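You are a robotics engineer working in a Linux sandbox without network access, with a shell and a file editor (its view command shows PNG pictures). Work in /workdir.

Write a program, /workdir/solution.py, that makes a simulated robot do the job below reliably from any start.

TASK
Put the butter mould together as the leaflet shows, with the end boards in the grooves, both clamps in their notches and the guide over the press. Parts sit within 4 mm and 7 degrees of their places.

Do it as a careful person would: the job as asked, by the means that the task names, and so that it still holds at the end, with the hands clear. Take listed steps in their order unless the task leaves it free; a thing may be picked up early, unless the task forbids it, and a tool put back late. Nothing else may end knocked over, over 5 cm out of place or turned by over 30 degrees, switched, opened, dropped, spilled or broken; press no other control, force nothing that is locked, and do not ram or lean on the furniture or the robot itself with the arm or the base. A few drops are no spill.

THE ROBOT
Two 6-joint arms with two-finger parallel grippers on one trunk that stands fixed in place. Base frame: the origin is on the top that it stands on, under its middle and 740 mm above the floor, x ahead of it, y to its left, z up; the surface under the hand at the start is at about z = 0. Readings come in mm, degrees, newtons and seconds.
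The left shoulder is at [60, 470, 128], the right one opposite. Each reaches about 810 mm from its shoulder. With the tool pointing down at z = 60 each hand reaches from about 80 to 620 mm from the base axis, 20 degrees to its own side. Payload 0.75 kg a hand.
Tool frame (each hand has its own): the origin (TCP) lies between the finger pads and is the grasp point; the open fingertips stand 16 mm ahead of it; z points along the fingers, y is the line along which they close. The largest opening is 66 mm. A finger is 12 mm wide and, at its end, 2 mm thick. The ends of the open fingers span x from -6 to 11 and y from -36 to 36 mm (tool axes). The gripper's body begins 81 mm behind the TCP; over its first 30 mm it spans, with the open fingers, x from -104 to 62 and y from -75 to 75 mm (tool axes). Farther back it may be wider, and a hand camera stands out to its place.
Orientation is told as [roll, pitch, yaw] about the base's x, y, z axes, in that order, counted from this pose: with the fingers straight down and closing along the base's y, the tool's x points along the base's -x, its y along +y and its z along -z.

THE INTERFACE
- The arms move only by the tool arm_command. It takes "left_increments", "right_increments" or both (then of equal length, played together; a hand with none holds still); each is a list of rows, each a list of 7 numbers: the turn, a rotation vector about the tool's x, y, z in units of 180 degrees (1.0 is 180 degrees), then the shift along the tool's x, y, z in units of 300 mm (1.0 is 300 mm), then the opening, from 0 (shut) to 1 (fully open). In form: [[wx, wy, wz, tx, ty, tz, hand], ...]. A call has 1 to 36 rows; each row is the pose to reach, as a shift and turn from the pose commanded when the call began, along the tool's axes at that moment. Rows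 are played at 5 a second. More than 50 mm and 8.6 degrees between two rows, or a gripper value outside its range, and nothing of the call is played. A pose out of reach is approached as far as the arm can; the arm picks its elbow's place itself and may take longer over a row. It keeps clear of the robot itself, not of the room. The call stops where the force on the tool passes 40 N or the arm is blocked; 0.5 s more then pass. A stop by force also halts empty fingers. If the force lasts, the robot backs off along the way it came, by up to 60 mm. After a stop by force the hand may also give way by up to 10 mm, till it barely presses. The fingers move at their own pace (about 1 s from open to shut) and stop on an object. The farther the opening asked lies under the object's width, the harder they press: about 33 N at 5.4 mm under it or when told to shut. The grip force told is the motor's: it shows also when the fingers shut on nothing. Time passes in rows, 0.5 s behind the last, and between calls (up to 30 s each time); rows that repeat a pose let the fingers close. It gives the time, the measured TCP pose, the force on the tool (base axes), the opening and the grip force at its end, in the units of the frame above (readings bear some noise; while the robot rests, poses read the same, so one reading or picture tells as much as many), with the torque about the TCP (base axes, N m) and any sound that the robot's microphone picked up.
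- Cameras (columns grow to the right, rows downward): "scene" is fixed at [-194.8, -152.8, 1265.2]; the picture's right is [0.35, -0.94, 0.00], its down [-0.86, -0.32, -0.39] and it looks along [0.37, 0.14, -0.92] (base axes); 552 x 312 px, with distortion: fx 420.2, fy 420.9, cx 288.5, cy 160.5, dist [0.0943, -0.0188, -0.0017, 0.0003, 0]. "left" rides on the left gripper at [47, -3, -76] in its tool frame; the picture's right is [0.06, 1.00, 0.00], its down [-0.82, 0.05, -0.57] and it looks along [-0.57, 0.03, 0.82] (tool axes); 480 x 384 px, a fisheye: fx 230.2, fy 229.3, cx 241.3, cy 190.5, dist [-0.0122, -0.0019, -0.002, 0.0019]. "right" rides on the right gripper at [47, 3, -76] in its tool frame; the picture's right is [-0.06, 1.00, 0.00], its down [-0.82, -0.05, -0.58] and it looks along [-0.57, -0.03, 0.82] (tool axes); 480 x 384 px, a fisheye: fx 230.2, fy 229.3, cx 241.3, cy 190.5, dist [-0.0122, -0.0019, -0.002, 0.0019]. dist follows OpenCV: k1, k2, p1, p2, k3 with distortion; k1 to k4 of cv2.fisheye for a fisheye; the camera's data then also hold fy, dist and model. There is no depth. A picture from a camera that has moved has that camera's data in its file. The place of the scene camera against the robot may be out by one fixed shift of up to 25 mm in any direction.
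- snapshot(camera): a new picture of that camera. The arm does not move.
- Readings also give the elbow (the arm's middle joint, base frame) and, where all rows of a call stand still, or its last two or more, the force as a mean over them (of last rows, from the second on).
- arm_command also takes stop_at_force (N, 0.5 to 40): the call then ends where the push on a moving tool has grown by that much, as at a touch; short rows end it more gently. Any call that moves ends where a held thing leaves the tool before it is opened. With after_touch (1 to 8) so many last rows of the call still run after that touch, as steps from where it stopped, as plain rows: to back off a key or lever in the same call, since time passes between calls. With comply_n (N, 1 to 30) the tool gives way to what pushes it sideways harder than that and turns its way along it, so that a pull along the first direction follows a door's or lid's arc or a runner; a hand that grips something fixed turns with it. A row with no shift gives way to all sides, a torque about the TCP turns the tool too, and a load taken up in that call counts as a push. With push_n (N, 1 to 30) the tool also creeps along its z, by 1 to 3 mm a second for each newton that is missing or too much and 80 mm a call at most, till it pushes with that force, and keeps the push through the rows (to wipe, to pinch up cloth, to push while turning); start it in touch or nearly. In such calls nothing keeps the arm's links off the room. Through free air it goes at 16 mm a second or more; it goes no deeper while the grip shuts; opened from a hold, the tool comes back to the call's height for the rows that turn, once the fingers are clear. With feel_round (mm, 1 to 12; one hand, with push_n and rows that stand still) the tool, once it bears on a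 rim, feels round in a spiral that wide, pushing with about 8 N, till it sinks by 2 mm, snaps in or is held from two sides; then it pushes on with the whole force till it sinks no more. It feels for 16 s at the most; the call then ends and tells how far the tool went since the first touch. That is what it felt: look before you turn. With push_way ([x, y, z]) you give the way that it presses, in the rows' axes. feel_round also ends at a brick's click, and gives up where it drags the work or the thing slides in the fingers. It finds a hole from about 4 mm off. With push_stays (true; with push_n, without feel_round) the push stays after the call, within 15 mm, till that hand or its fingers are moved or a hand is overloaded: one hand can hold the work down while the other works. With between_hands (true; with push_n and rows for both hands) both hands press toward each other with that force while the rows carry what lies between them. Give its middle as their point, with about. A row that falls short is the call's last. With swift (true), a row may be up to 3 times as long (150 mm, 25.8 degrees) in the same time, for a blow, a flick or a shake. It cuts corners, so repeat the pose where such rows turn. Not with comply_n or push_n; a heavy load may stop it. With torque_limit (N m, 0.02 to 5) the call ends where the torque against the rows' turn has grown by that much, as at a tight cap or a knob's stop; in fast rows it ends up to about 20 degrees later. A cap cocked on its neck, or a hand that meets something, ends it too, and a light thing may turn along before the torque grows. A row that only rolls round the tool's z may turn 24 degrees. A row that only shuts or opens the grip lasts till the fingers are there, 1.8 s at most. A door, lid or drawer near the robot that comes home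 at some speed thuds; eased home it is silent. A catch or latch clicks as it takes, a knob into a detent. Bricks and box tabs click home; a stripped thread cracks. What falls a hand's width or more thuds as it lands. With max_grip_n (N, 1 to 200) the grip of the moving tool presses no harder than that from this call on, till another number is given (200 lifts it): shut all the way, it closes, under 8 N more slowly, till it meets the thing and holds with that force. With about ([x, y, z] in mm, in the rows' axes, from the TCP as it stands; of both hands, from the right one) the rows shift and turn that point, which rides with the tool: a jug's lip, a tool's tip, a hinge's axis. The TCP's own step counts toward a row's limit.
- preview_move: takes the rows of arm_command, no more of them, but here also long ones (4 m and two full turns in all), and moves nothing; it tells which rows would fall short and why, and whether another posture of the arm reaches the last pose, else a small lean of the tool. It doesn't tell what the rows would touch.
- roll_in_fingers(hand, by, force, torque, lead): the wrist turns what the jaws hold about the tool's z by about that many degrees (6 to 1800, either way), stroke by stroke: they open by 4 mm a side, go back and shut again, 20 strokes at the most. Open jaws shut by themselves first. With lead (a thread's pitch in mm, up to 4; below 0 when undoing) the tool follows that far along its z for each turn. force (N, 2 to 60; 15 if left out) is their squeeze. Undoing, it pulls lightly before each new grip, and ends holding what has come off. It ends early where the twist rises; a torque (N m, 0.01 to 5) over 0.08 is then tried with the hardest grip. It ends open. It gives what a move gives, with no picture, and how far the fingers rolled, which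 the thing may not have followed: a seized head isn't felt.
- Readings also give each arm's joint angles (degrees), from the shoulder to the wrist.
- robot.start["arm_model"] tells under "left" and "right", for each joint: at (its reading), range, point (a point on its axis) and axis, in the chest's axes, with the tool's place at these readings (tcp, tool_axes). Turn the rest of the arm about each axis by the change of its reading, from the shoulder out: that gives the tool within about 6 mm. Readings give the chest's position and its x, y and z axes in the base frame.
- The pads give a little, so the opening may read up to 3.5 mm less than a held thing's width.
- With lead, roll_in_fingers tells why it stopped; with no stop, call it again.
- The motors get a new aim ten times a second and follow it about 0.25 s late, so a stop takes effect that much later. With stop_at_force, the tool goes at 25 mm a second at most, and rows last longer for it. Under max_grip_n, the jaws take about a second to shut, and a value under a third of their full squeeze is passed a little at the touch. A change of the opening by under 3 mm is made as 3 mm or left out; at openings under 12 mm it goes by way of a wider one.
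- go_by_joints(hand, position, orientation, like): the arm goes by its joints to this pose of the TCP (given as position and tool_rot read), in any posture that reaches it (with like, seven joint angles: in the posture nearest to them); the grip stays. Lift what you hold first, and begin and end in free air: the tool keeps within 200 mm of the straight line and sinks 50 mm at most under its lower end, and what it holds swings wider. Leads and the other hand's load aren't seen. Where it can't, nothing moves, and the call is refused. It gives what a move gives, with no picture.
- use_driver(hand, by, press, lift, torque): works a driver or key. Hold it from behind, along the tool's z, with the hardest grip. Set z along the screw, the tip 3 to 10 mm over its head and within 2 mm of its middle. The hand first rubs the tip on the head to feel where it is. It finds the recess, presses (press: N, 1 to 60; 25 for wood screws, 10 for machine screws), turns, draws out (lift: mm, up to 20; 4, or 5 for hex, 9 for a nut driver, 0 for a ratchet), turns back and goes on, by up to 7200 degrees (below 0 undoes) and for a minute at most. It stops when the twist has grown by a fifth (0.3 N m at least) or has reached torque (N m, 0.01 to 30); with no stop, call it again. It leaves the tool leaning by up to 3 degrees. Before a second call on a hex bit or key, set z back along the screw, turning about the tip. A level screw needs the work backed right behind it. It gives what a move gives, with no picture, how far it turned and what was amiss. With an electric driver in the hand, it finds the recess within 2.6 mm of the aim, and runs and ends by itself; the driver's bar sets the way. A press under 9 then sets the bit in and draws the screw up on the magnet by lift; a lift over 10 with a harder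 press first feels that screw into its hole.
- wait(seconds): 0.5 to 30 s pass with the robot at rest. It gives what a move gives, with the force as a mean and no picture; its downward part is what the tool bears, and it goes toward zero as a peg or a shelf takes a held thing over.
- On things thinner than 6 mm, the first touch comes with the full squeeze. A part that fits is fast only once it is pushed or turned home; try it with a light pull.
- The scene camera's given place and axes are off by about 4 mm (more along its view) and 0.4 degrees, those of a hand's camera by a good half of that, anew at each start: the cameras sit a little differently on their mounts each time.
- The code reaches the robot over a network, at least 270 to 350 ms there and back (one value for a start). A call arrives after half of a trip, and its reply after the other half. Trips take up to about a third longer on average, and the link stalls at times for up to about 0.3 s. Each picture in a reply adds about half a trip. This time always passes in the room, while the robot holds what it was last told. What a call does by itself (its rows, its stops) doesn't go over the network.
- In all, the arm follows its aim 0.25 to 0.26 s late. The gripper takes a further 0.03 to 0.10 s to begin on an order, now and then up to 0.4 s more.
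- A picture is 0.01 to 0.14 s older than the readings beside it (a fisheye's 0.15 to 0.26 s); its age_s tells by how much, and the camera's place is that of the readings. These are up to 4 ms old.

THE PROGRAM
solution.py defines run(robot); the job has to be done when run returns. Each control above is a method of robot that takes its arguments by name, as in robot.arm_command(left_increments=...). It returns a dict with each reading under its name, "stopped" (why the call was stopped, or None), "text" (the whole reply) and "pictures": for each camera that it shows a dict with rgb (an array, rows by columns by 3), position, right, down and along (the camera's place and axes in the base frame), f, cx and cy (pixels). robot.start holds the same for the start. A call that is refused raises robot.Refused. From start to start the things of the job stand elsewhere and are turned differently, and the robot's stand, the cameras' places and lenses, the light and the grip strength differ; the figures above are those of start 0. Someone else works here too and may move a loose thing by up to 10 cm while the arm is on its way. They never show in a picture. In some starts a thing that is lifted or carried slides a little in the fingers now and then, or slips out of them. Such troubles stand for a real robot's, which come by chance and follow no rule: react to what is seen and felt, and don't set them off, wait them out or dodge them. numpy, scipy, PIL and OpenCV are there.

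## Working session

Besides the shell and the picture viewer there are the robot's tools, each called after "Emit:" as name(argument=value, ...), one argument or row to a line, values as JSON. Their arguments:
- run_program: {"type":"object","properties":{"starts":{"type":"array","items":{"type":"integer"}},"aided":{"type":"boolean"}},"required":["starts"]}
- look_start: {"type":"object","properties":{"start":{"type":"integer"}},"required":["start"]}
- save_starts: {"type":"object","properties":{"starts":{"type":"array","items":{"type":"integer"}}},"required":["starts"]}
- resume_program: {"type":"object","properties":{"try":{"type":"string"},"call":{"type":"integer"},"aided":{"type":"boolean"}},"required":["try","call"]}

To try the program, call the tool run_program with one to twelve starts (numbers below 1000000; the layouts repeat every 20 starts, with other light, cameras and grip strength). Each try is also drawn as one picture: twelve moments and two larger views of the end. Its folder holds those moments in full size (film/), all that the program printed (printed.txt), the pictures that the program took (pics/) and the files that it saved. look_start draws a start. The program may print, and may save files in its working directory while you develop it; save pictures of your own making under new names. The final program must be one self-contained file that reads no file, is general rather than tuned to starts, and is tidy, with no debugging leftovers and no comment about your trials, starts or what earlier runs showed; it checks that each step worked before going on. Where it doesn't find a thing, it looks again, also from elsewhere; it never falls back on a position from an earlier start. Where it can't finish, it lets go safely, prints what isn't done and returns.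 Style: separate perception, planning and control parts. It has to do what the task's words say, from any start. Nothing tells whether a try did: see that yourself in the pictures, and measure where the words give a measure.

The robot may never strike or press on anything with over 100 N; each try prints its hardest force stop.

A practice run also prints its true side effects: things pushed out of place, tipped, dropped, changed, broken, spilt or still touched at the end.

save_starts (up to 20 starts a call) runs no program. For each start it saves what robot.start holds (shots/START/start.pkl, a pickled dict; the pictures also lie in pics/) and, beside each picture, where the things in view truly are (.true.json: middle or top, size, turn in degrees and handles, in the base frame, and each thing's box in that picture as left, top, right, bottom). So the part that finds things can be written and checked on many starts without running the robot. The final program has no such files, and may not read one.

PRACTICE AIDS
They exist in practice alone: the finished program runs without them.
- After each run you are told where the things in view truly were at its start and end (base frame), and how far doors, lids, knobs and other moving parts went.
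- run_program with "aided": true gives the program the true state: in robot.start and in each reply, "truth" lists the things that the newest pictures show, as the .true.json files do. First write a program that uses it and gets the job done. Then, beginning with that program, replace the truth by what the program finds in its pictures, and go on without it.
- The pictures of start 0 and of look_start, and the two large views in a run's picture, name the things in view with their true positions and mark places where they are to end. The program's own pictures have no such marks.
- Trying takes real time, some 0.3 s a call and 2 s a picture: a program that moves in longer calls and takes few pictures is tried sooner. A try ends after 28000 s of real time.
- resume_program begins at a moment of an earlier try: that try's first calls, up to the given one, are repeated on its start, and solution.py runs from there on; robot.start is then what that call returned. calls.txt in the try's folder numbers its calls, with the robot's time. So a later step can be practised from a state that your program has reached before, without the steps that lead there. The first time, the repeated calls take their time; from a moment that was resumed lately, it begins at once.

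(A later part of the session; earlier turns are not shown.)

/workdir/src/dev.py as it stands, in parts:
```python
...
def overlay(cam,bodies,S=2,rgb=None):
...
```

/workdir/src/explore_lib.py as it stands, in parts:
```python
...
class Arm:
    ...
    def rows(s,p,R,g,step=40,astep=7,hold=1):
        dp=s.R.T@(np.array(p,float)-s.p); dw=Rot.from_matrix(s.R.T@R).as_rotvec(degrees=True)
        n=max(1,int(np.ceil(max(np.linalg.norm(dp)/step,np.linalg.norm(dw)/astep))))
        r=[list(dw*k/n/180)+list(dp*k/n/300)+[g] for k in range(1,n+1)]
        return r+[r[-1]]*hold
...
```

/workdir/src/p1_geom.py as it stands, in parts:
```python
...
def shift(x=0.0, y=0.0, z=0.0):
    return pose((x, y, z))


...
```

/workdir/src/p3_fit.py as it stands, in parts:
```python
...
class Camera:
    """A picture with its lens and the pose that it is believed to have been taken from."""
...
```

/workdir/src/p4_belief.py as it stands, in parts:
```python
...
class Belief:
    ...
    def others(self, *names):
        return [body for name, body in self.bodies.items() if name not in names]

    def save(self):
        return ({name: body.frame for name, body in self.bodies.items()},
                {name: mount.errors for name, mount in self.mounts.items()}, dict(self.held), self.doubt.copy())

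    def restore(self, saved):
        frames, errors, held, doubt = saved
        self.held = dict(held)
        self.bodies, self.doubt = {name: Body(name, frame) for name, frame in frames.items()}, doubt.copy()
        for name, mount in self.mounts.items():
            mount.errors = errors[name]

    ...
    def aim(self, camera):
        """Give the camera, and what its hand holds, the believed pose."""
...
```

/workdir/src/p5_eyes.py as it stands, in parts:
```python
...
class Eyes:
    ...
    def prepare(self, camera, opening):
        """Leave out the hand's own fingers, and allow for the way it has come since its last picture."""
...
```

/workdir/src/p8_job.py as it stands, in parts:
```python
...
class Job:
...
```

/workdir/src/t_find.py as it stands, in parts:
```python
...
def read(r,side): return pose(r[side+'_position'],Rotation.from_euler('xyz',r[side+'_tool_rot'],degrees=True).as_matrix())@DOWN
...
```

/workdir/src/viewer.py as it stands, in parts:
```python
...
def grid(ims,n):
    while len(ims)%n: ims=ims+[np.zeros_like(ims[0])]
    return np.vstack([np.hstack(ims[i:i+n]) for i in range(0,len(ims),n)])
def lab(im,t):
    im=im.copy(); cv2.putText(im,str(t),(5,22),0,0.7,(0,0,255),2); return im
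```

View /workdir/runs/009_start4/film.png

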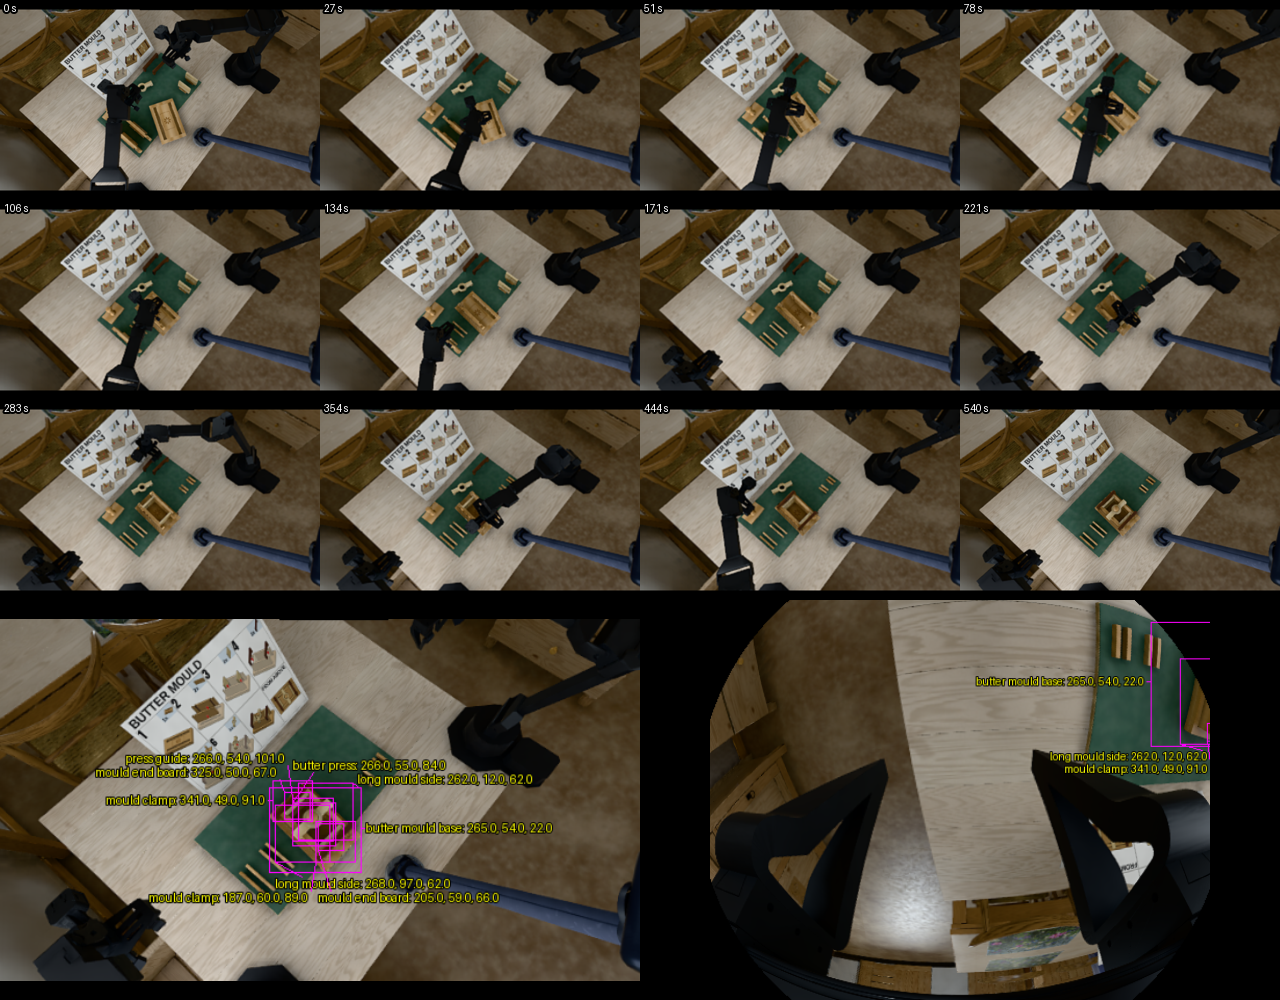

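```bash
cd /workdir && ls -la runs/009_start*/log.pkl; grep -n "" runs/009_start15/printed.txt | sed -n 22,140p | cut -d: -f2- | cut -c1-200
```

```text
-rw-r--r-- 1 agent agent 47903734 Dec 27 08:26 runs/009_start1/log.pkl
-rw-r--r-- 1 agent agent 39997509 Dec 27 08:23 runs/009_start15/log.pkl
-rw-r--r-- 1 agent agent 47242138 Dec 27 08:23 runs/009_start4/log.pkl
== take ['side 1']
    #21 l n3 at[287.6 157.8 113.8] miss[-0.3 -0.   0.6][-0.1 -0.   0.1] F[-0.1 -0.6  3.8] w54.0
  #22 v5 t54 look left d[-0.1 -0.2 -0.5] mat side1 side2 BASE press 
    #23 l n6 at[289.4 157.5  77.4] miss[ 1.6 -0.4 -1.6][-0.1  0.2 -0.1] F[-0.7  0.6  4. ] w54.0
    #24 l n1 at[286.5 158.5  79.8] miss[-1.4  0.5  0.8][-0.1 -0.  -0. ] F[ 7.  -8.6 -1.4] w54.0
    #25 opening 0 -> 13.2 f33.6 at[285.9 159.   79.9]
    #26 l n6 at[284.  160.  111.4] miss[-1.9  1.  -0.6][0.2 0.2 0.3] F[ 0.7  0.  -7.3] w13.2
  #27 v6 t63 look left d[ 0.2  0.4 -0.1] mat side2 BASE side1 hold [ 1.4  0.4 69.4] [  -0.    -0.5 -179.9]
== put_in ['side 1']
    #28 l n20 at[258.2  51.7 125. ] miss[-1.  -2.1 -0.1][-0.1 -0.2 -0.6] F[ 0.9 -2.1  3.4] w13.2
  #29 v7 t69 look left d[ 1.  -0.8  0.3] mat side2 end1 base clamp1 clamp2 side1 hold [ 1.1  0.2 69.5] [   0.1   -0.4 -179.8]
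    #30 l n4 at[261.4  55.5 113.9] miss[1.8 1.3 0.7][-0.  -0.2  0.2] F[ 0.4 -0.4  2.4] w13.2
  #31 v8 t72 look left d[ 0.  -0.  -0.4] mat side2 end1 base clamp1 clamp2 side1 hold [ 1.2  0.3 69.6] [   0.2   -0.4 -179.7]
    #32 l n2 at[259.   54.8 109.8] miss[-0.3  0.7 -0.8][0.2 0.  0.3] F[-1.3  2.6  0.1] w13.2
    #33 l n1 at[259.4  54.6 107.9] miss[ 0.1  0.6 -1.6][0.3 0.1 0. ] F[-0.5 -0.4  1.7] w13.2
    #34 l n1 at[259.3  54.6 107.7] miss[-0.   0.7 -0.8][0.3 0.1 0. ] F[0.  0.7 0.3] w13.2
    #35 l n1 at[259.3  54.4 107.5] miss[ 0.   0.6 -0.1][0.2 0.1 0. ] F[0.6 1.2 0.5] w13.2
    #36 l n1 at[259.3  54.5 107.2] miss[-0.   0.7 -0.3][0.3 0.1 0. ] F[-0.6  1.3  0.8] w13.2
    #37 l n1 at[259.7  53.6 105.6] miss[ 0.4 -0.2 -2. ][-0.2 -0.2  0.1] F[ 2.3 -3.8  1.1] w13.2
    #38 l n7T at[259.9  52.1  94. ] miss[ 0.3 -0.3  2.4][-0.5 -0.2 -0.1] F[ 1.5 -0.1  5.2] w13.2
    #39 l n2T at[260.   52.2  93.8] miss[ 0.4 -0.1  4.2][-0.5 -0.2 -0.1] F[-3.6  8.4  4.9] w13.2
  #40 v9 t84 look left d[ 0.   0.  -0.1] mat side2 end1 base clamp1 side1 hold [ 1.2  0.1 69.6] [   0.2   -0.4 -179.8]
depth [-51.    1.6   0.6  49.    1.5   0.8]
    #42 opening 24 -> 24.4 f0.1 at[260.1  52.4  94.2]
    #43 l n7 at[261.1  52.4 138. ] miss[ 1.  -0.1  1.8][-0.3 -0.4  0.5] F[ 0.8 -2.1 -5.8] w24.4
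    #44 l n2 at[260.7  52.6 154. ] miss[-0.4  0.2  1. ][-0.   0.1 -0.2] F[ 0.  -0.8 -4.9] w65.5
  #45 v10 t91 look left d[-0.7  0.1  0.3] mat side1 side2 end1 end2 base clamp1 clamp2 guide 
side 1: 4.5 mm and 3.9 degrees from its seat
== fit_part ['side 2']
    #46 l n12 at[289.6 234.1 136. ] miss[1.6 0.9 0.7][-0.7  0.1 -0.5] F[-0.8  0.   2.9] w65.5
  #47 v11 t95 look left d[-0.2 -0.6  0.6] mat side1 side2 BASE press 
== take ['side 2']
    #48 l n3 at[288.6 231.4 114.1] miss[ 0.1 -1.6  0.7][-0.1  0.   0.3] F[-0.6  0.9  2. ] w53.5
  #49 v12 t98 look left d[ 0.5 -0.5 -0.2] mat side1 side2 BASE press 
    #50 l n6 at[288.8 230.5  80.1] miss[ 0.2 -2.3  0.9][ 0.  -0.2 -0.5] F[ 0.5 -2.1  4.2] w53.5
    #51 l n1 at[288.3 232.1  77.7] miss[-0.2 -0.7 -1.6][ 0.   0.1 -0. ] F[0.6 0.  2.5] w53.5
    #52 l n1 at[287.8 233.6  76.2] miss[-0.8  0.9 -3.1][0.2 0.3 0.1] F[ 2.9 -3.6 -0.1] w53.5
    #53 l n1 at[287.6 233.3  81.6] miss[-1.   0.6  2.3][-0.4 -0.1  0.2] F[ 1.  -1.8 -5.1] w53.5
    #54 opening 0 -> 13.4 f33.1 at[287.5 233.2  82.5]
    #55 l n6 at[286.  236.  115.6] miss[-1.5  2.8  1.1][-0.   0.   0.3] F[-0.1 -0.2 -7.2] w13.4
  #56 v13 t110 look left d[0.3 0.1 0.2] mat SIDE1 base press guide side2 hold [-0.9 -0.2 70.8] [-0.4 -0.6  0.3]
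== put_in ['side 2']
    #58 l n36 at[266.3 -22.4 142.2] miss[-2.2 -2.6 -5.9][ 0.7 -0.1 -0.4] F[  7.5 -15.    1.3] w13.4
  #59 v14 t120 look left d[ 0.5  0.3 -0.2] mat side1 end1 end2 BASE clamp1 clamp2 guide side2 hold [-1.  -0.3 70.8] [-0.4 -0.6  0.3]
    #60 l n3 at[267.2 -20.5 131.7] miss[-0.5  0.4 -1.9][ 0.5 -0.   0.2] F[  7.3 -16.3   1.6] w13.4
  #61 v15 t122 look left d[-0.1 -0.1  0.1] mat side1 end1 end2 BASE clamp1 clamp2 guide side2 hold [-0.9 -0.3 70.9] [-0.4 -0.5  0.3]
    #62 l n1 at[270.1 -20.8 130.5] miss[ 2.5  0.4 -0.1][-0.1  0.   0.2] F[  7.7 -15.2   0.8] w13.4
    #63 l n1 at[267.2 -21.  128.9] miss[-0.4  0.4 -0.8][-0.   0.   0.1] F[  7.4 -14.5  -0.3] w13.4
    #64 l n9T at[268.1 -23.4 115.2] miss[ 0.3 -0.5  3.4][-0.2 -0.2  0.1] F[ 0.9 -1.2  2.6] w13.4
    #65 l n2T at[268.1 -23.3 113.7] miss[ 0.3 -0.2  3.9][-0.2 -0.1  0.1] F[ 0.4 -0.5  1.2] w13.4
  #66 v16 t130 look left d[ 0.3 -0.5  0.2] mat side1 end1 end2 BASE clamp1 guide side2 hold [-0.9 -0.4 71. ] [-0.4 -0.6  0.3]
depth [-49.5   2.   -0.8  50.5   1.4   0.1]
    #68 opening 24 -> 24.4 f0.1 at[268.5 -22.2 114.9]
    #69 l n7 at[268.6 -21.  157. ] miss[0.1 1.2 0.1][ 0.2 -0.1  0.3] F[ 0.6  1.  -4.6] w24.4
    #70 l n2 at[269.  -20.4 177.3] miss[0.4 0.6 5.3][-0.3 -0.3 -0.2] F[-3.1  5.9 -5.1] w65.9
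  #71 v17 t137 look left d[-0.7  0.3  0.4] mat side1 side2 end1 end2 base clamp1 clamp2 guide 
side 2: 19.6 mm and 5.3 degrees from its seat
== fit_part ['end 1']
    #72 l n25 at[318.9 450.1 238.4] miss[-1.1  0.1  0.4][-1.2 -0.6  0.3] F[ 6.8 -0.8  2.3] w65.9
    #73 r n18 at[ 238.5 -176.8  123.5] miss[-2.   0.  -3.1][-0.7 -0.2  0.2] F[ 0.7 -0.3  3.4] w65.9
  #74 v18 t149 look right d[-8.2 -4.2 -1.6] mat end1 end2 base clamp1 clamp2 guide side2 
== take ['end 1']
    #75 r n3 at[ 242.2 -176.6  104.7] miss[1.4 0.2 0.2][-0.3 -0.2  0.3] F[0.1 1.3 2.8] w50.0
  #76 v19 t152 look right d[-0.  -0.3 -0.6] mat end1 end2 base clamp1 clamp2 guide SIDE2 
    #77 r n6 at[ 241.4 -177.6   71. ] miss[ 0.6 -1.  -1.4][-0.2 -0.  -0.3] F[0.5 0.2 3.6] w50.0
    #78 r n1 at[ 240.9 -177.1   69.7] miss[ 0.1 -0.5 -2.7][-0.  -0.  -0.1] F[2.3 2.4 0.7] w50.0
    #79 r n1 at[ 240.6 -177.5   70.1] miss[-0.2 -0.9 -2.2][-0.2  0.2 -0.1] F[-2.  -4.  -2.2] w50.0
    #80 r n1 at[ 240.2 -175.9   71.8] miss[-0.6  0.7 -0.6][-0.1  0.2  0.2] F[-2.6 -3.3 -2.4] w50.0
    #81 opening 0 -> 8.8 f33.5 at[ 239.5 -174.8   72.6]
    #82 r n6 at[ 238.6 -174.5  108.2] miss[-0.9  0.3  3.6][ 0.6 -0.2  0.3] F[ 1.1  0.7 -6.3] w8.8
  #83 v20 t163 look right d[-0.3 -0.4 -0.3] mat side1 side2 end2 base clamp1 clamp2 press end1 hold [-1.   2.3 60.6] [-0.3  0.4  0.5]
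== put_in ['end 1']
    #84 r n29 at[200.8   3.7 184. ] miss[-0.7  1.6 -2.9][-0.5 -0.  -0.1] F[2.4 7.1 2.4] w8.8
  #85 v21 t171 look right d[ 4.2 -3.4  1. ] mat SIDE1 side2 base guide end1 hold [ 1.7  0.8 60.8] [-0.1  0.7  0.4]
    #86 r n4 at[203.5   5.2 172.3] miss[ 0.3 -0.5 -0.4][-0.1  0.   0.1] F[-1.8 -7.6 -2.4] w8.8
  #87 v22 t174 look right d[ 0.4 -1.3 -0.8] mat SIDE1 side2 base guide end1 hold [ 1.8  0.7 60.8] [-0.   0.7  0.3]
    #88 r n2 at[203.7   5.9 169.7] miss[ 0.3 -0.7  0.4][ 0.1 -0.1  0.1] F[ -3.5 -11.4  -3.3] w8.8
    #89 r n10T at[203.4   7.3 150.6] miss[-0.1  0.2  0.8][-0.1 -0.  -0. ] F[-1.1 -0.7  2.3] w8.8
    #90 r n15T at[203.9   9.5 101.5] miss[-0.   0.8  9.2][ 0.7 -0.3 -0.2] F[ 1.   3.  15.3] w8.8
    #91 r n4T at[204.1   9.8 101.4] miss[ 0.2  1.  14. ][ 1.2 -0.5 -0.1] F[ 0.7 -0.6 19. ] w8.8
    #92 r n6T at[205.5  11.3 100.8] miss[ 1.5  2.3 19.5][ 1.9 -0.6  0.2] F[-1.8 -6.  21. ] w8.8
    #93 r n16 at[202.7   7.  176.8] miss[-0.6  0.7 -1.5][ 0.2 -0.  -0.4] F[ -3.1 -11.4  -5.1] w8.8
    #94 r n2 at[202.4   7.1 174. ] miss[-0.9  0.6  1.7][-0.2  0.2  0.1] F[-1.4  1.1  1.8] w8.8
  #95 v23 t193 look right d[ 0.7 -1.2  0.1] mat SIDE1 SIDE2 base guide end1 hold [ 5.9  0.2 61.8] [-0.4 -4.7 -0.3]
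    #96 r n9 at[203.3  11.2 170.6] miss[ 0.8 -1.8  0.9][-0.2 -0.1 -0.2] F[ 4.1 14.8  1.9] w8.8
    #97 r n1 at[203.3  11.8 169.3] miss[ 0.8 -1.1  0.6][ 0.1 -0.2  0.2] F[ 2.5  7.4 -0.7] w8.8
    #98 r n1 at[202.8  14.1 166.4] miss[ 0.3  1.2 -1.3][ 0.2 -0.1  0.2] F[ -3.1 -12.1  -3.8] w8.8
    #99 r n1 at[202.2  13.5 165.5] miss[-0.3  0.6 -1.2][-0.1  0.1  0.2] F[0.9 0.8 1.6] w8.8
    #100 r n8T at[202.5  14.2 151.2] miss[-0.3  1.   1. ][-0.1  0.2  0.1] F[0.1 1.1 3.6] w8.8
    #101 r n15T at[205.4  13.2  99.1] miss[ 2.  -0.9  6.4][ 0.3 -0.1 -0.5] F[ 1.1 -0.7 14.4] w8.8
    #102 r n3T at[205.7  14.8  98.7] miss[ 2.2  0.6 11. ][ 0.7 -0.2 -0.3] F[-0.6 -4.9 15.2] w8.8
    #103 r n5T at[205.8  15.1  98.2] miss[ 2.3  0.8 16.5][ 1.4 -0.5  0. ] F[-1.2 -4.8 20.1] w8.8
  #104 v24 t211 look right d[ 1.6 -1.   0.1] mat SIDE1 SIDE2 base guide end1 hold [ 5.8  0.2 62.1] [-0.4 -4.7 -0.3]
depth [-46.   -6.9   0.9  53.9  -4.3   2.9]
    #106 opening 20 -> 19.7 f0.0 at[207.9  15.1  98.7]
    #107 r n7 at[208.1  14.5 139.9] miss[ 0.2 -0.5 -0.8][-0.2  0.1 -0. ] F[ 0.9  1.8 -5.3] w19.7
    #108 r n2 at[207.6  13.6 154.3] miss[-0.5 -0.9 -0.6][0.1 0.  0.1] F[-0.3  2.1 -4.5] w65.9
  #109 v25 t220 look right d[ 0.2 -0.9  0.1] mat SIDE1 SIDE2 END1 BASE guide 
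end 1: 7.2 mm and 0.3 degrees from its seat
== fit_part ['end 2']
    #110 r n21 at[ 240.6 -237.8  131.6] miss[2.1 3.4 5.2][ 0.8 -0.  -0.2] F[0.  0.6 3.7] w65.9
  #111 v26 t226 look right d[ 0.3 -0.4 -0.1] mat end2 BASE clamp1 clamp2 
== take ['end 2']
    #112 r n4 at[ 237.7 -242.7  104.3] miss[-0.8 -1.4 -0.3][ 0.1 -0.2 -0.2] F[0.8 0.4 4.8] w50.0
  #113 v27 t229 look right d[ 0.1 -0.2  0.1] mat end2 BASE clamp1 clamp2 
    #114 r n6 at[ 238.3 -239.9   73.4] miss[-0.   1.4  0.5][0.2 0.1 0.2] F[-0.3  1.1  4.3] w50.0
    #115 r n1 at[ 238.7 -241.2   72.4] miss[ 0.3  0.1 -0.4][-0.  -0.1  0.2] F[0.  0.1 3.6] w50.0
    #116 opening 0 -> 8.8 f32.8 at[ 237.8 -241.1   72. ]
    #117 r n6 at[ 236.1 -243.7  105.7] miss[-1.7 -2.6  1.6][ 0.4 -0.4  0.1] F[ 1.4 -0.5 -5.3] w8.8
  #118 v28 t238 look right d[-0.1 -0.1  0.2] mat SIDE2 BASE clamp1 clamp2 end2 hold [-2.3  0.7 60.5] [-0.6 -6.3  0. ]
== put_in ['end 2']
    #120 r n41 at[322.2   8.3 177.2] miss[ 0.4  1.5 -8.8][-1.2  0.3 -0.1] F[ 9.9 17.1  4.2] w8.8
  #121 v29 t249 look right d[ 1.5 -0.6 -1.3] mat SIDE1 SIDE2 end1 base guide end2 hold [-2.1  1.  60.4] [-0.5 -6.3  0.1]
    #122 r n2 at[319.3   7.7 169.1] miss[-1.5  0.9 -3. ][-0.2  0.4  0.2] F[ 9.3 17.5  3.8] w8.8
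  #123 v30 t252 look right d[ 0.3 -1.1 -0.1] mat SIDE1 SIDE2 end1 base guide end2 hold [-2.1  1.  60.6] [-0.5 -6.3  0.2]
    #124 r n1 at[319.7   7.9 166.9] miss[-1.3  0.6 -1.2][0.1 0.  0.2] F[3.6 5.7 3.7] w8.8
    #125 r n1 at[323.8   5.3 167.4] miss[ 2.7 -1.9  0.3][ 0.1  0.  -0.3] F[ -7.9 -12.6  -5.5] w8.8
    #126 r n2 at[322.1   7.3 166.6] miss[1.  0.  0.5][-0.2  0.2 -0.1] F[ -6.2 -11.5  -3. ] w8.8
    #127 r n1 at[322.    7.7 164.3] miss[ 0.9  0.4 -0.9][-0.  -0.1  0.2] F[ 9.6 15.1  3. ] w8.8
```

```bash
cd /workdir && cat >> src/dev.py <<'E'
class Run:
    def __init__(s,path):
        s.log,s.views=pickle.load(open(f'/workdir/runs/{path}/log.pkl','rb')); s.start=s.log[0][2]
        class R: start=s.start
        s.job=Job(R); s.B=s.job.belief
    def cam(s,v):
        i,saved,w=s.views[v]; s.B.restore(saved); (name,p),=s.log[i][2]['pictures'].items()
        c=Camera(name,p); keep=s.B.save(); s.job.eyes.prepare(c,w); s.B.restore(keep); s.B.aim(c); return c
    def things(s,i):
        while 'truth' not in s.log[i][2]: i-=1
        t=s.log[i][2]['truth']; return t['things'] if isinstance(t,dict) else t
    def show(s,vs,out='/workdir/view/a.png',n=2,S=2,crop=(40,0,440,310)):
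        ims=[]
        for v in vs:
            c=s.cam(v); im=overlay(c,s.B.others(),S)[crop[1]*S:crop[3]*S,crop[0]*S:crop[2]*S][::-1,::-1]; ims.append(lab(im,v))
        cv2.imwrite(out,grid(ims,n))
E
cat > src/t1.py <<'E'
exec(open('/workdir/src/dev.py').read())
r=Run('009_start15')
r.show([9,10,11,14],S=2)
print(r.log[r.views[10][0]][2]['truth'])
E
OMP_NUM_THREADS=1 python3 src/t1.py | cut -c1-1500
```

```text
[{'name': 'butter mould base', 'centre': [268.0, 8.0, 22.0], 'size': [216.0, 136.0, 24.0], 'yaw': 5.0, 'tilt': 1, 'foot_top_z': [9.0, 35.0]}, {'name': 'long mould side', 'centre': [265.0, 50.0, 62.0], 'size': [180.0, 14.0, 74.0], 'yaw': -175.0, 'tilt': 1, 'foot_top_z': [24.0, 100.0]}, {'name': 'mould end board', 'centre': [245.0, -175.0, 44.0], 'size': [10.0, 78.0, 65.0], 'yaw': -90.0, 'tilt': 0, 'foot_top_z': [11.0, 76.0]}, {'name': 'mould clamp', 'centre': [309.0, -315.0, 19.0], 'size': [14.0, 126.0, 38.0], 'yaw': 78.0, 'tilt': 0, 'foot_top_z': [0.0, 38.0]}, {'name': 'long mould side', 'centre': [290.0, 235.0, 48.0], 'size': [180.0, 14.0, 74.0], 'yaw': 0.0, 'tilt': 0, 'foot_top_z': [11.0, 85.0]}, {'name': 'mould end board', 'centre': [245.0, -240.0, 44.0], 'size': [10.0, 78.0, 65.0], 'yaw': -90.0, 'tilt': 0, 'foot_top_z': [11.0, 76.0]}, {'name': 'mould clamp', 'centre': [159.0, -178.0, 19.0], 'size': [14.0, 126.0, 38.0], 'yaw': 162.0, 'tilt': 0, 'foot_top_z': [0.0, 38.0]}, {'name': 'butter press', 'centre': [437.0, 276.0, 60.0], 'size': [108.0, 68.0, 100.0], 'yaw': 88.0, 'tilt': 11, 'foot_top_z': [0.0, 119.0]}, {'name': 'press guide', 'centre': [452.0, -39.0, 25.0], 'size': [48.0, 124.0, 28.0], 'yaw': 16.0, 'tilt': 0, 'foot_top_z': [11.0, 39.0]}, {'name': 'butter mould board', 'centre': [345.0, -5.0, 12.0], 'size': [540.0, 310.0, 23.0], 'yaw': -90.0, 'tilt':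 0, 'foot_top_z': [0.0, 23.0]}, {'name': 'butter mould leaflet', 'centre': [639.0, 28.0, 133.0], 'size': [420.0, 193.0
```

View /workdir/view/a.png

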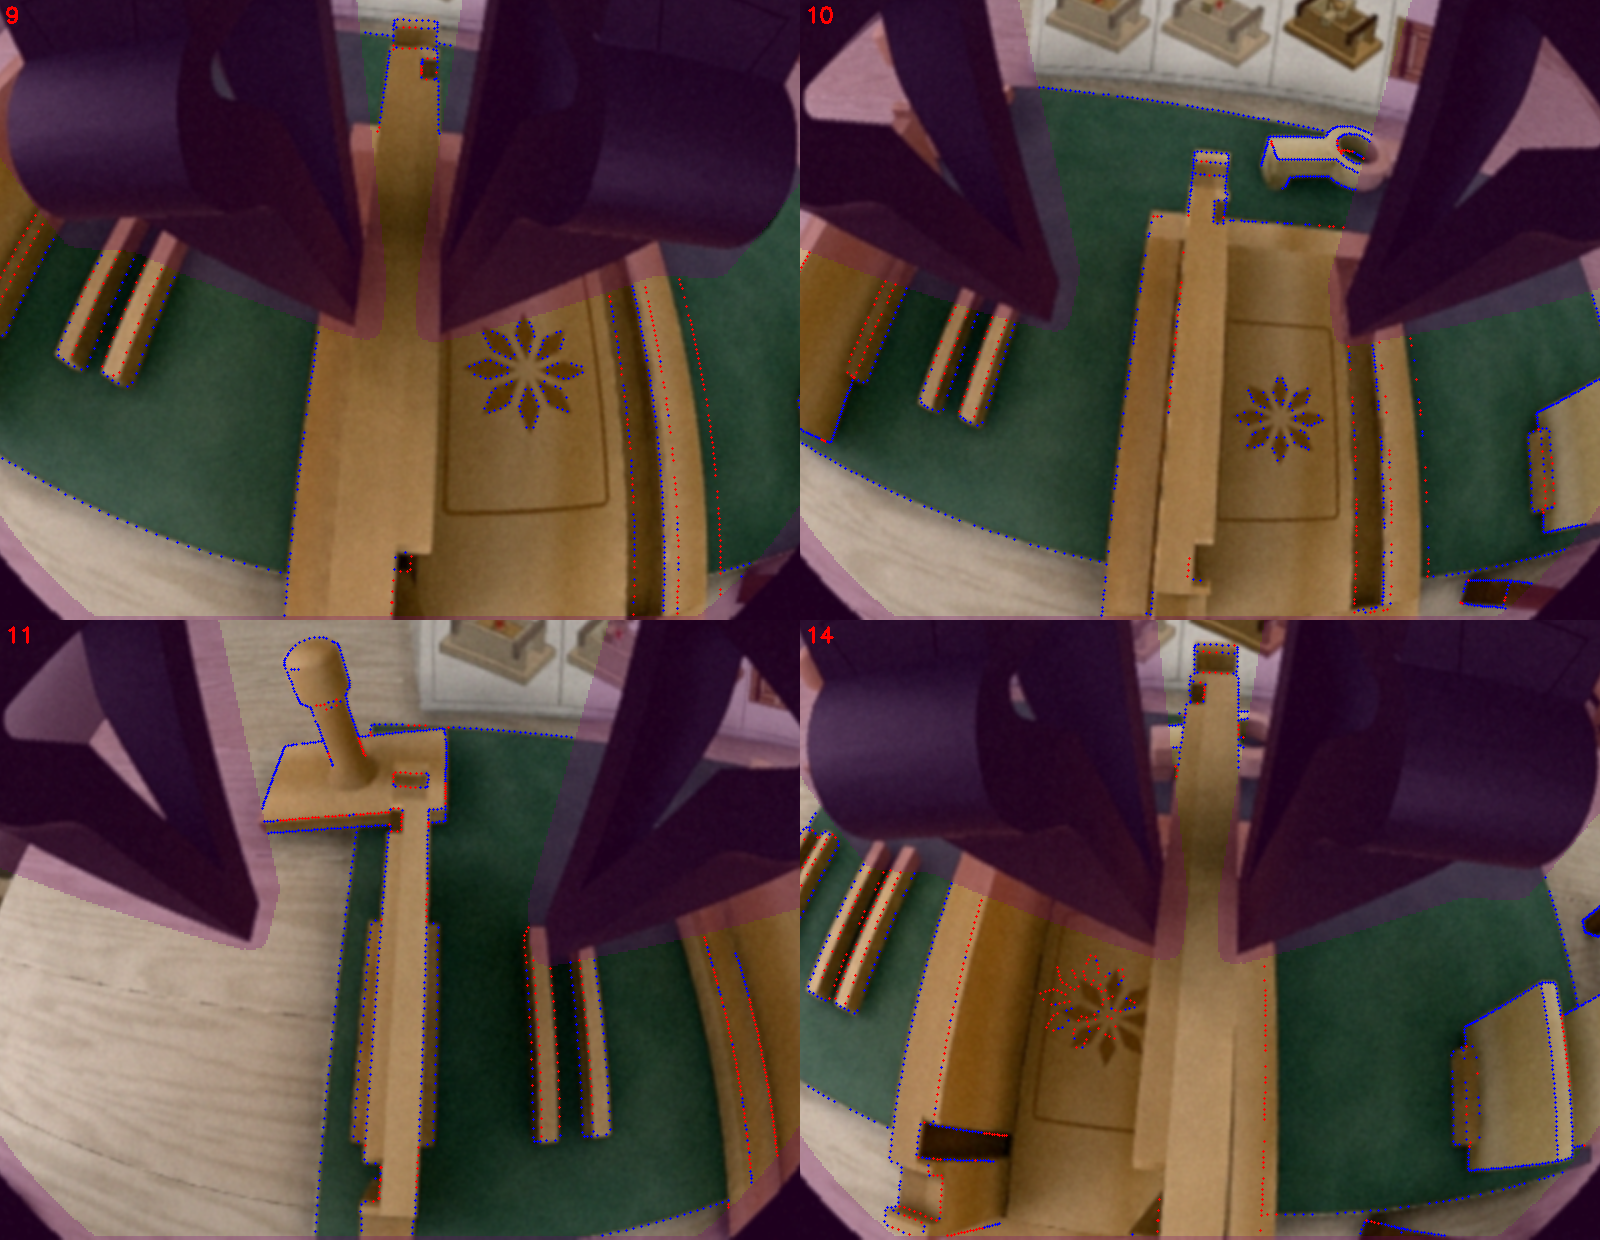

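```bash
cd /workdir && cat >> src/dev.py <<'E'
def pe(F): return np.r_[F[:3,3],Rotation.from_matrix(F[:3,:3]).as_euler('xyz',degrees=True)]
def sd(B,n): return np.sqrt(np.diag(B.doubt)[B.rows[n]])*[1,1,1,57.3,57.3,57.3]
E
cat > src/t1.py <<'E'
exec(open('/workdir/src/dev.py').read())
np.set_printoptions(precision=1)
for run in ['009_start15','009_start1','009_start4']:
    r=Run(run); print(run)
    for v in range(18):
        r.B.restore(r.views[v][1]); t=[x for x in r.things(r.views[v][0]) if x['name']=='butter mould base']
        print(v,pe(r.B['base'].frame@shift(z=12)),sd(r.B,'base'),'mat',pe(r.B['mat'].frame),t and (t[0]['centre'],t[0]['yaw'],t[0]['tilt'],t[0]['foot_top_z']))
r=Run('009_start15')
r.show([0,3,7,8],S=2)
E
OMP_NUM_THREADS=1 python3 src/t1.py | cut -c1-220
```

```text
009_start15
0 [222.8   5.3  23.6  -3.8   0.2   6.3] [2.2 2.1 0.5 0.3 0.2 0.3] mat [341.7  -8.3   0.   -0.    0.   -0.2] ([227.0, 9.0, 22.0], 7.0, 1, [8.0, 36.0])
1 [222.5   5.6  23.5  -4.1  -0.4   6.4] [2.1 2.  0.2 0.2 0.1 0.3] mat [341.8  -8.5   0.   -0.    0.   -0.2] ([227.0, 9.0, 22.0], 7.0, 1, [8.0, 36.0])
2 [222.6   5.6  24.3  -3.6  -0.5   6.5] [2.1 2.  0.2 0.1 0.1 0.3] mat [342.   -8.6  -0.   -0.    0.   -0.2] ([227.0, 9.0, 22.0], 7.0, 1, [8.0, 36.0])
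3 [264.7   3.5  22.9  -4.2   0.    4.2] [1.7 1.7 0.5 0.3 0.3 0.3] mat [342.1  -8.2   0.   -0.    0.   -0.2] ([268.0, 8.0, 22.0], 5.0, 1, [9.0, 35.0])
4 [265.2   3.9  22.4  -4.7  -0.3   4.1] [1.7 1.6 0.4 0.2 0.2 0.3] mat [342.4  -7.6  -0.   -0.    0.   -0.3] ([268.0, 8.0, 22.0], 5.0, 1, [9.0, 35.0])
5 [265.2   3.6  22.   -5.   -0.4   4.2] [1.7 1.6 0.4 0.2 0.2 0.3] mat [342.4  -7.4  -0.   -0.    0.   -0.3] ([268.0, 8.0, 22.0], 5.0, 1, [9.0, 35.0])
6 [265.3   3.4  21.9  -5.2  -0.7   4.2] [1.7 1.6 0.3 0.1 0.2 0.3] mat [342.4  -7.3  -0.   -0.    0.   -0.3] ([268.0, 8.0, 22.0], 5.0, 1, [9.0, 35.0])
7 [264.9   4.5  23.7  -5.   -0.4   4. ] [1.7 1.6 0.2 0.1 0.1 0.3] mat [342.4  -7.5  -0.   -0.    0.   -0.4] ([268.0, 8.0, 22.0], 5.0, 1, [9.0, 35.0])
8 [264.7   4.7  24.   -5.   -0.5   4. ] [1.7 1.6 0.2 0.1 0.1 0.3] mat [342.4  -7.5  -0.   -0.    0.   -0.4] ([268.0, 8.0, 22.0], 5.0, 1, [9.0, 35.0])
9 [264.4   5.   24.4  -5.1  -0.7   4.1] [1.7 1.6 0.2 0.2 0.2 0.3] mat [342.5  -7.6  -0.   -0.    0.   -0.4] ([268.0, 8.0, 22.0], 5.0, 1, [9.0, 35.0])
10 [264.4   5.   24.3  -5.1  -0.6   4.1] [1.7 1.6 0.2 0.1 0.1 0.3] mat [342.4  -7.5  -0.   -0.    0.   -0.3] ([268.0, 8.0, 22.0], 5.0, 1, [9.0, 35.0])
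11 [264.6   5.   24.4  -5.1  -0.6   4. ] [1.7 1.6 0.2 0.1 0.1 0.3] mat [342.6  -7.6  -0.   -0.    0.   -0.4] ([268.0, 8.0, 22.0], 5.0, 1, [9.0, 35.0])
12 [264.6   4.9  24.4  -5.1  -0.7   4. ] [1.7 1.6 0.2 0.1 0.1 0.3] mat [342.6  -7.6  -0.   -0.    0.   -0.4] ([268.0, 8.0, 22.0], 5.0, 1, [9.0, 35.0])
13 [267.5  13.7  36.   -5.   -0.1   3.4] [2.2 1.9 1.1 0.4 1.  1. ] mat [342.6  -7.6  -0.   -0.    0.   -0.4] ([268.0, 8.0, 22.0], 5.0, 1, [9.0, 35.0])
14 [267.1  13.2  35.5  -5.   -0.4   3.6] [1.7 1.6 0.3 0.2 0.2 0.3] mat [342.7  -7.7  -0.   -0.    0.   -0.4] ([268.0, 8.0, 22.0], 5.0, 1, [9.0, 35.0])
15 [267.   13.1  35.5  -5.   -0.4   3.6] [1.6 1.6 0.3 0.2 0.2 0.3] mat [342.7  -7.7  -0.   -0.    0.   -0.4] ([268.0, 8.0, 22.0], 5.0, 1, [9.0, 35.0])
16 [267.   10.2  36.9  -5.1   0.1   3.9] [1.7 1.6 0.3 0.3 0.3 0.3] mat [342.7  -7.8  -0.   -0.    0.   -0.4] ([268.0, 8.0, 22.0], 5.0, 1, [9.0, 35.0])
17 [265.3   5.9  22.3  -0.1  -0.5   4.1] [1.7 1.6 0.5 0.4 0.2 0.3] mat [342.7  -7.8  -0.   -0.    0.   -0.5] ([268.0, 8.0, 22.0], 5.0, 1, [9.0, 35.0])
009_start1
0 [238.5   7.5  23.4  -0.1  -0.1  94.6] [2.2 2.1 0.3 0.1 0.2 0.3] mat [304.   12.7  -0.    0.    0.    4.4] ([249.0, 5.0, 23.0], -86.0, 0, [11.0, 35.0])
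1 [242.1   7.2  23.6  -0.1  -0.1  94.2] [2.1 1.9 0.3 0.1 0.2 0.3] mat [307.1  12.2  -0.1   0.    0.    4.1] ([235.0, -21.0, 23.0], -86.0, 0, [11.0, 35.0])
2 [231.2 -17.7  19.1  -0.4  -1.9  96. ] [1.9 1.7 0.7 0.3 0.2 0.3] mat [307.6  12.4  -0.1   0.    0.    4.1] ([235.0, -21.0, 23.0], -86.0, 0, [11.0, 35.0])
3 [228.7 -19.7  23.1   1.2   0.4  94.9] [1.8 1.7 0.5 0.2 0.2 0.3] mat [307.8  12.4  -0.1   0.    0.    4.2] ([235.0, -21.0, 23.0], -86.0, 0, [11.0, 35.0])
4 [228.5 -19.6  26.1  -0.4   1.2  94.7] [1.5 1.5 0.4 0.2 0.4 0.3] mat [308.6  12.9  -0.1   0.    0.    4.3] ([235.0, -21.0, 23.0], -86.0, 0, [11.0, 35.0])
5 [228.8 -19.7  24.9  -0.2   0.8  94.7] [1.5 1.4 0.3 0.1 0.3 0.3] mat [308.7  12.   -0.1   0.    0.    4.3] ([235.0, -21.0, 23.0], -86.0, 0, [11.0, 35.0])
6 [229.1 -19.6  24.8  -0.1   0.9  94.6] [1.5 1.4 0.3 0.1 0.2 0.3] mat [308.8  12.1  -0.1   0.    0.    4.2] ([235.0, -21.0, 23.0], -86.0, 0, [11.0, 35.0])
7 [229.3 -19.7  24.6  -0.5   0.8  94.6] [1.5 1.4 0.3 0.1 0.2 0.3] mat [308.8  12.1  -0.1   0.    0.    4.2] ([235.0, -21.0, 23.0], -86.0, 0, [11.0, 35.0])
8 [229.3 -19.2  23.7  -0.2   0.5  94.5] [1.5 1.4 0.3 0.1 0.1 0.3] mat [309.   12.3  -0.1   0.   -0.    4.2] ([235.0, -21.0, 23.0], -86.0, 0, [11.0, 35.0])
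9 [229.4 -19.2  23.6  -0.1   0.4  94.5] [1.5 1.4 0.3 0.1 0.1 0.3] mat [308.9  12.3  -0.1   0.   -0.    4.2] ([235.0, -21.0, 23.0], -86.0, 0, [11.0, 35.0])
10 [229.6 -19.1  23.1  -0.3  -0.1  94.6] [1.5 1.4 0.3 0.2 0.2 0.3] mat [308.9  12.3  -0.1   0.   -0.    4.2] ([235.0, -21.0, 23.0], -86.0, 0, [11.0, 35.0])
11 [229.7 -19.2  23.   -0.2  -0.1  94.8] [1.5 1.4 0.3 0.1 0.1 0.3] mat [309.   12.4  -0.1   0.   -0.    4.2] ([235.0, -21.0, 23.0], -86.0, 0, [11.0, 35.0])
12 [229.6 -19.1  22.9  -0.2   0.2  94.7] [1.5 1.4 0.3 0.1 0.1 0.2] mat [309.1  12.4  -0.1   0.   -0.    4.1] ([235.0, -21.0, 23.0], -86.0, 0, [11.0, 35.0])
13 [229.6 -19.2  22.8  -0.1   0.3  94.7] [1.5 1.4 0.3 0.1 0.1 0.2] mat [309.1  12.4  -0.2   0.   -0.    4.1] ([235.0, -21.0, 23.0], -86.0, 0, [11.0, 35.0])
14 [229.7 -19.6  22.7   0.    0.4  94.5] [1.5 1.4 0.3 0.1 0.1 0.2] mat [309.2  12.4  -0.2  -0.   -0.    4.1] ([235.0, -21.0, 23.0], -86.0, 0, [11.0, 35.0])
15 [230.3 -19.5  22.8   0.1   0.4  94.4] [1.5 1.4 0.3 0.1 0.1 0.2] mat [309.8  12.3  -0.1  -0.   -0.    4. ] ([235.0, -21.0, 23.0], -86.0, 0, [11.0, 35.0])
16 [230.2 -19.5  22.7   0.1   0.5  94.5] [1.5 1.4 0.3 0.1 0.2 0.2] mat [309.8  12.3  -0.1  -0.   -0.    4. ] ([235.0, -21.0, 23.0], -86.0, 0, [11.0, 35.0])
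17 [228.2 -14.9  23.1   0.5   0.5  95.3] [1.5 1.4 0.3 0.2 0.2 0.3] mat [309.8  12.3  -0.1  -0.   -0.    4. ] ([233.0, -16.0, 23.0], -85.0, 0, [11.0, 35.0])
009_start4
0 [181.1  49.5  21.   -1.2   1.7 149.6] [2.1 2.2 0.5 0.3 0.3 0.3] mat [327.2  18.3  -0.   -0.    0.    0.2] ([196.0, 52.0, 21.0], 150.0, 2, [4.0, 38.0])
1 [182.1  48.7  21.   -1.5   1.7 149.6] [2.  2.1 0.3 0.2 0.1 0.3] mat [328.   17.5   0.   -0.    0.    0.2] ([196.0, 52.0, 21.0], 150.0, 2, [4.0, 38.0])
2 [181.9  48.8  21.3  -1.8   1.6 149.7] [2.  2.1 0.3 0.1 0.1 0.3] mat [327.9  17.4   0.   -0.    0.    0.2] ([196.0, 52.0, 21.0], 150.0, 2, [4.0, 38.0])
3 [240.9  49.5  21.3  -0.1   0.6 166.3] [1.7 1.7 0.5 0.3 0.2 0.3] mat [328.5  17.3   0.   -0.    0.    0.2] ([255.0, 53.0, 22.0], 167.0, 1, [8.0, 36.0])
4 [240.9  49.7  21.6  -0.5   0.8 166.3] [1.7 1.7 0.3 0.2 0.1 0.3] mat [328.8  17.2  -0.   -0.   -0.    0.1] ([255.0, 53.0, 22.0], 167.0, 1, [8.0, 36.0])
5 [240.8  49.6  21.7  -0.7   0.7 166.5] [1.7 1.7 0.2 0.1 0.1 0.3] mat [328.8  17.2   0.   -0.   -0.    0.1] ([255.0, 53.0, 22.0], 167.0, 1, [8.0, 36.0])
6 [251.6  49.   21.6   0.3   0.5 176. ] [1.5 1.5 0.4 0.3 0.3 0.3] mat [328.7  17.1   0.   -0.   -0.    0.1] ([265.0, 53.0, 22.0], 176.0, 1, [9.0, 35.0])
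7 [252.   49.1  21.3   0.4   0.5 175.8] [1.5 1.5 0.4 0.2 0.2 0.3] mat [328.7  16.9  -0.   -0.   -0.    0.1] ([265.0, 53.0, 22.0], 176.0, 1, [9.0, 35.0])
8 [252.1  49.2  21.3   0.3   0.6 175.8] [1.5 1.5 0.3 0.1 0.2 0.3] mat [328.7  16.9   0.   -0.   -0.    0.1] ([265.0, 53.0, 22.0], 176.0, 1, [9.0, 35.0])
9 [252.1  49.2  21.3   0.1   0.6 175.7] [1.5 1.5 0.3 0.1 0.2 0.3] mat [328.7  16.9   0.   -0.   -0.    0.1] ([265.0, 53.0, 22.0], 176.0, 1, [9.0, 35.0])
10 [251.7  49.4  21.4   0.    0.7 175.5] [1.5 1.5 0.2 0.1 0.1 0.3] mat [328.8  17.    0.   -0.    0.    0.1] ([265.0, 53.0, 22.0], 176.0, 1, [9.0, 35.0])
11 [251.6  49.4  21.6   0.    0.8 175.5] [1.5 1.5 0.2 0.1 0.1 0.3] mat [328.9  17.    0.   -0.    0.    0.1] ([265.0, 53.0, 22.0], 176.0, 1, [9.0, 35.0])
12 [251.4  49.2  21.8   0.2   1.  175.4] [1.5 1.5 0.2 0.1 0.2 0.3] mat [328.9  17.    0.   -0.    0.    0.1] ([265.0, 53.0, 22.0], 176.0, 1, [9.0, 35.0])
13 [251.4  49.4  21.6   0.1   0.9 175.4] [1.5 1.4 0.2 0.1 0.1 0.3] mat [328.8  17.    0.   -0.    0.    0.1] ([265.0, 53.0, 22.0], 176.0, 1, [9.0, 35.0])
14 [251.5  49.3  21.5   0.1   0.8 175.5] [1.5 1.4 0.2 0.1 0.1 0.3] mat [328.9  17.    0.   -0.    0.    0.1] ([265.0, 53.0, 22.0], 176.0, 1, [9.0, 35.0])
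15 [251.5  49.2  21.4   0.1   0.8 175.4] [1.5 1.4 0.2 0.1 0.1 0.3] mat [328.9  17.    0.   -0.    0.    0.1] ([265.0, 53.0, 22.0], 176.0, 1, [9.0, 35.0])
16 [251.5  49.1  21.4   0.1   0.8 175.4] [1.5 1.4 0.2 0.1 0.1 0.3] mat [328.9  17.    0.   -0.    0.    0.1] ([265.0, 53.0, 22.0], 176.0, 1, [9.0, 35.0])
17 [251.6  49.1  21.4   0.2   0.9 175.6] [1.5 1.4 0.2 0.1 0.1 0.3] mat [328.8  17.1   0.   -0.    0.    0.1] ([265.0, 53.0, 22.0], 176.0, 1, [9.0, 35.0])
```

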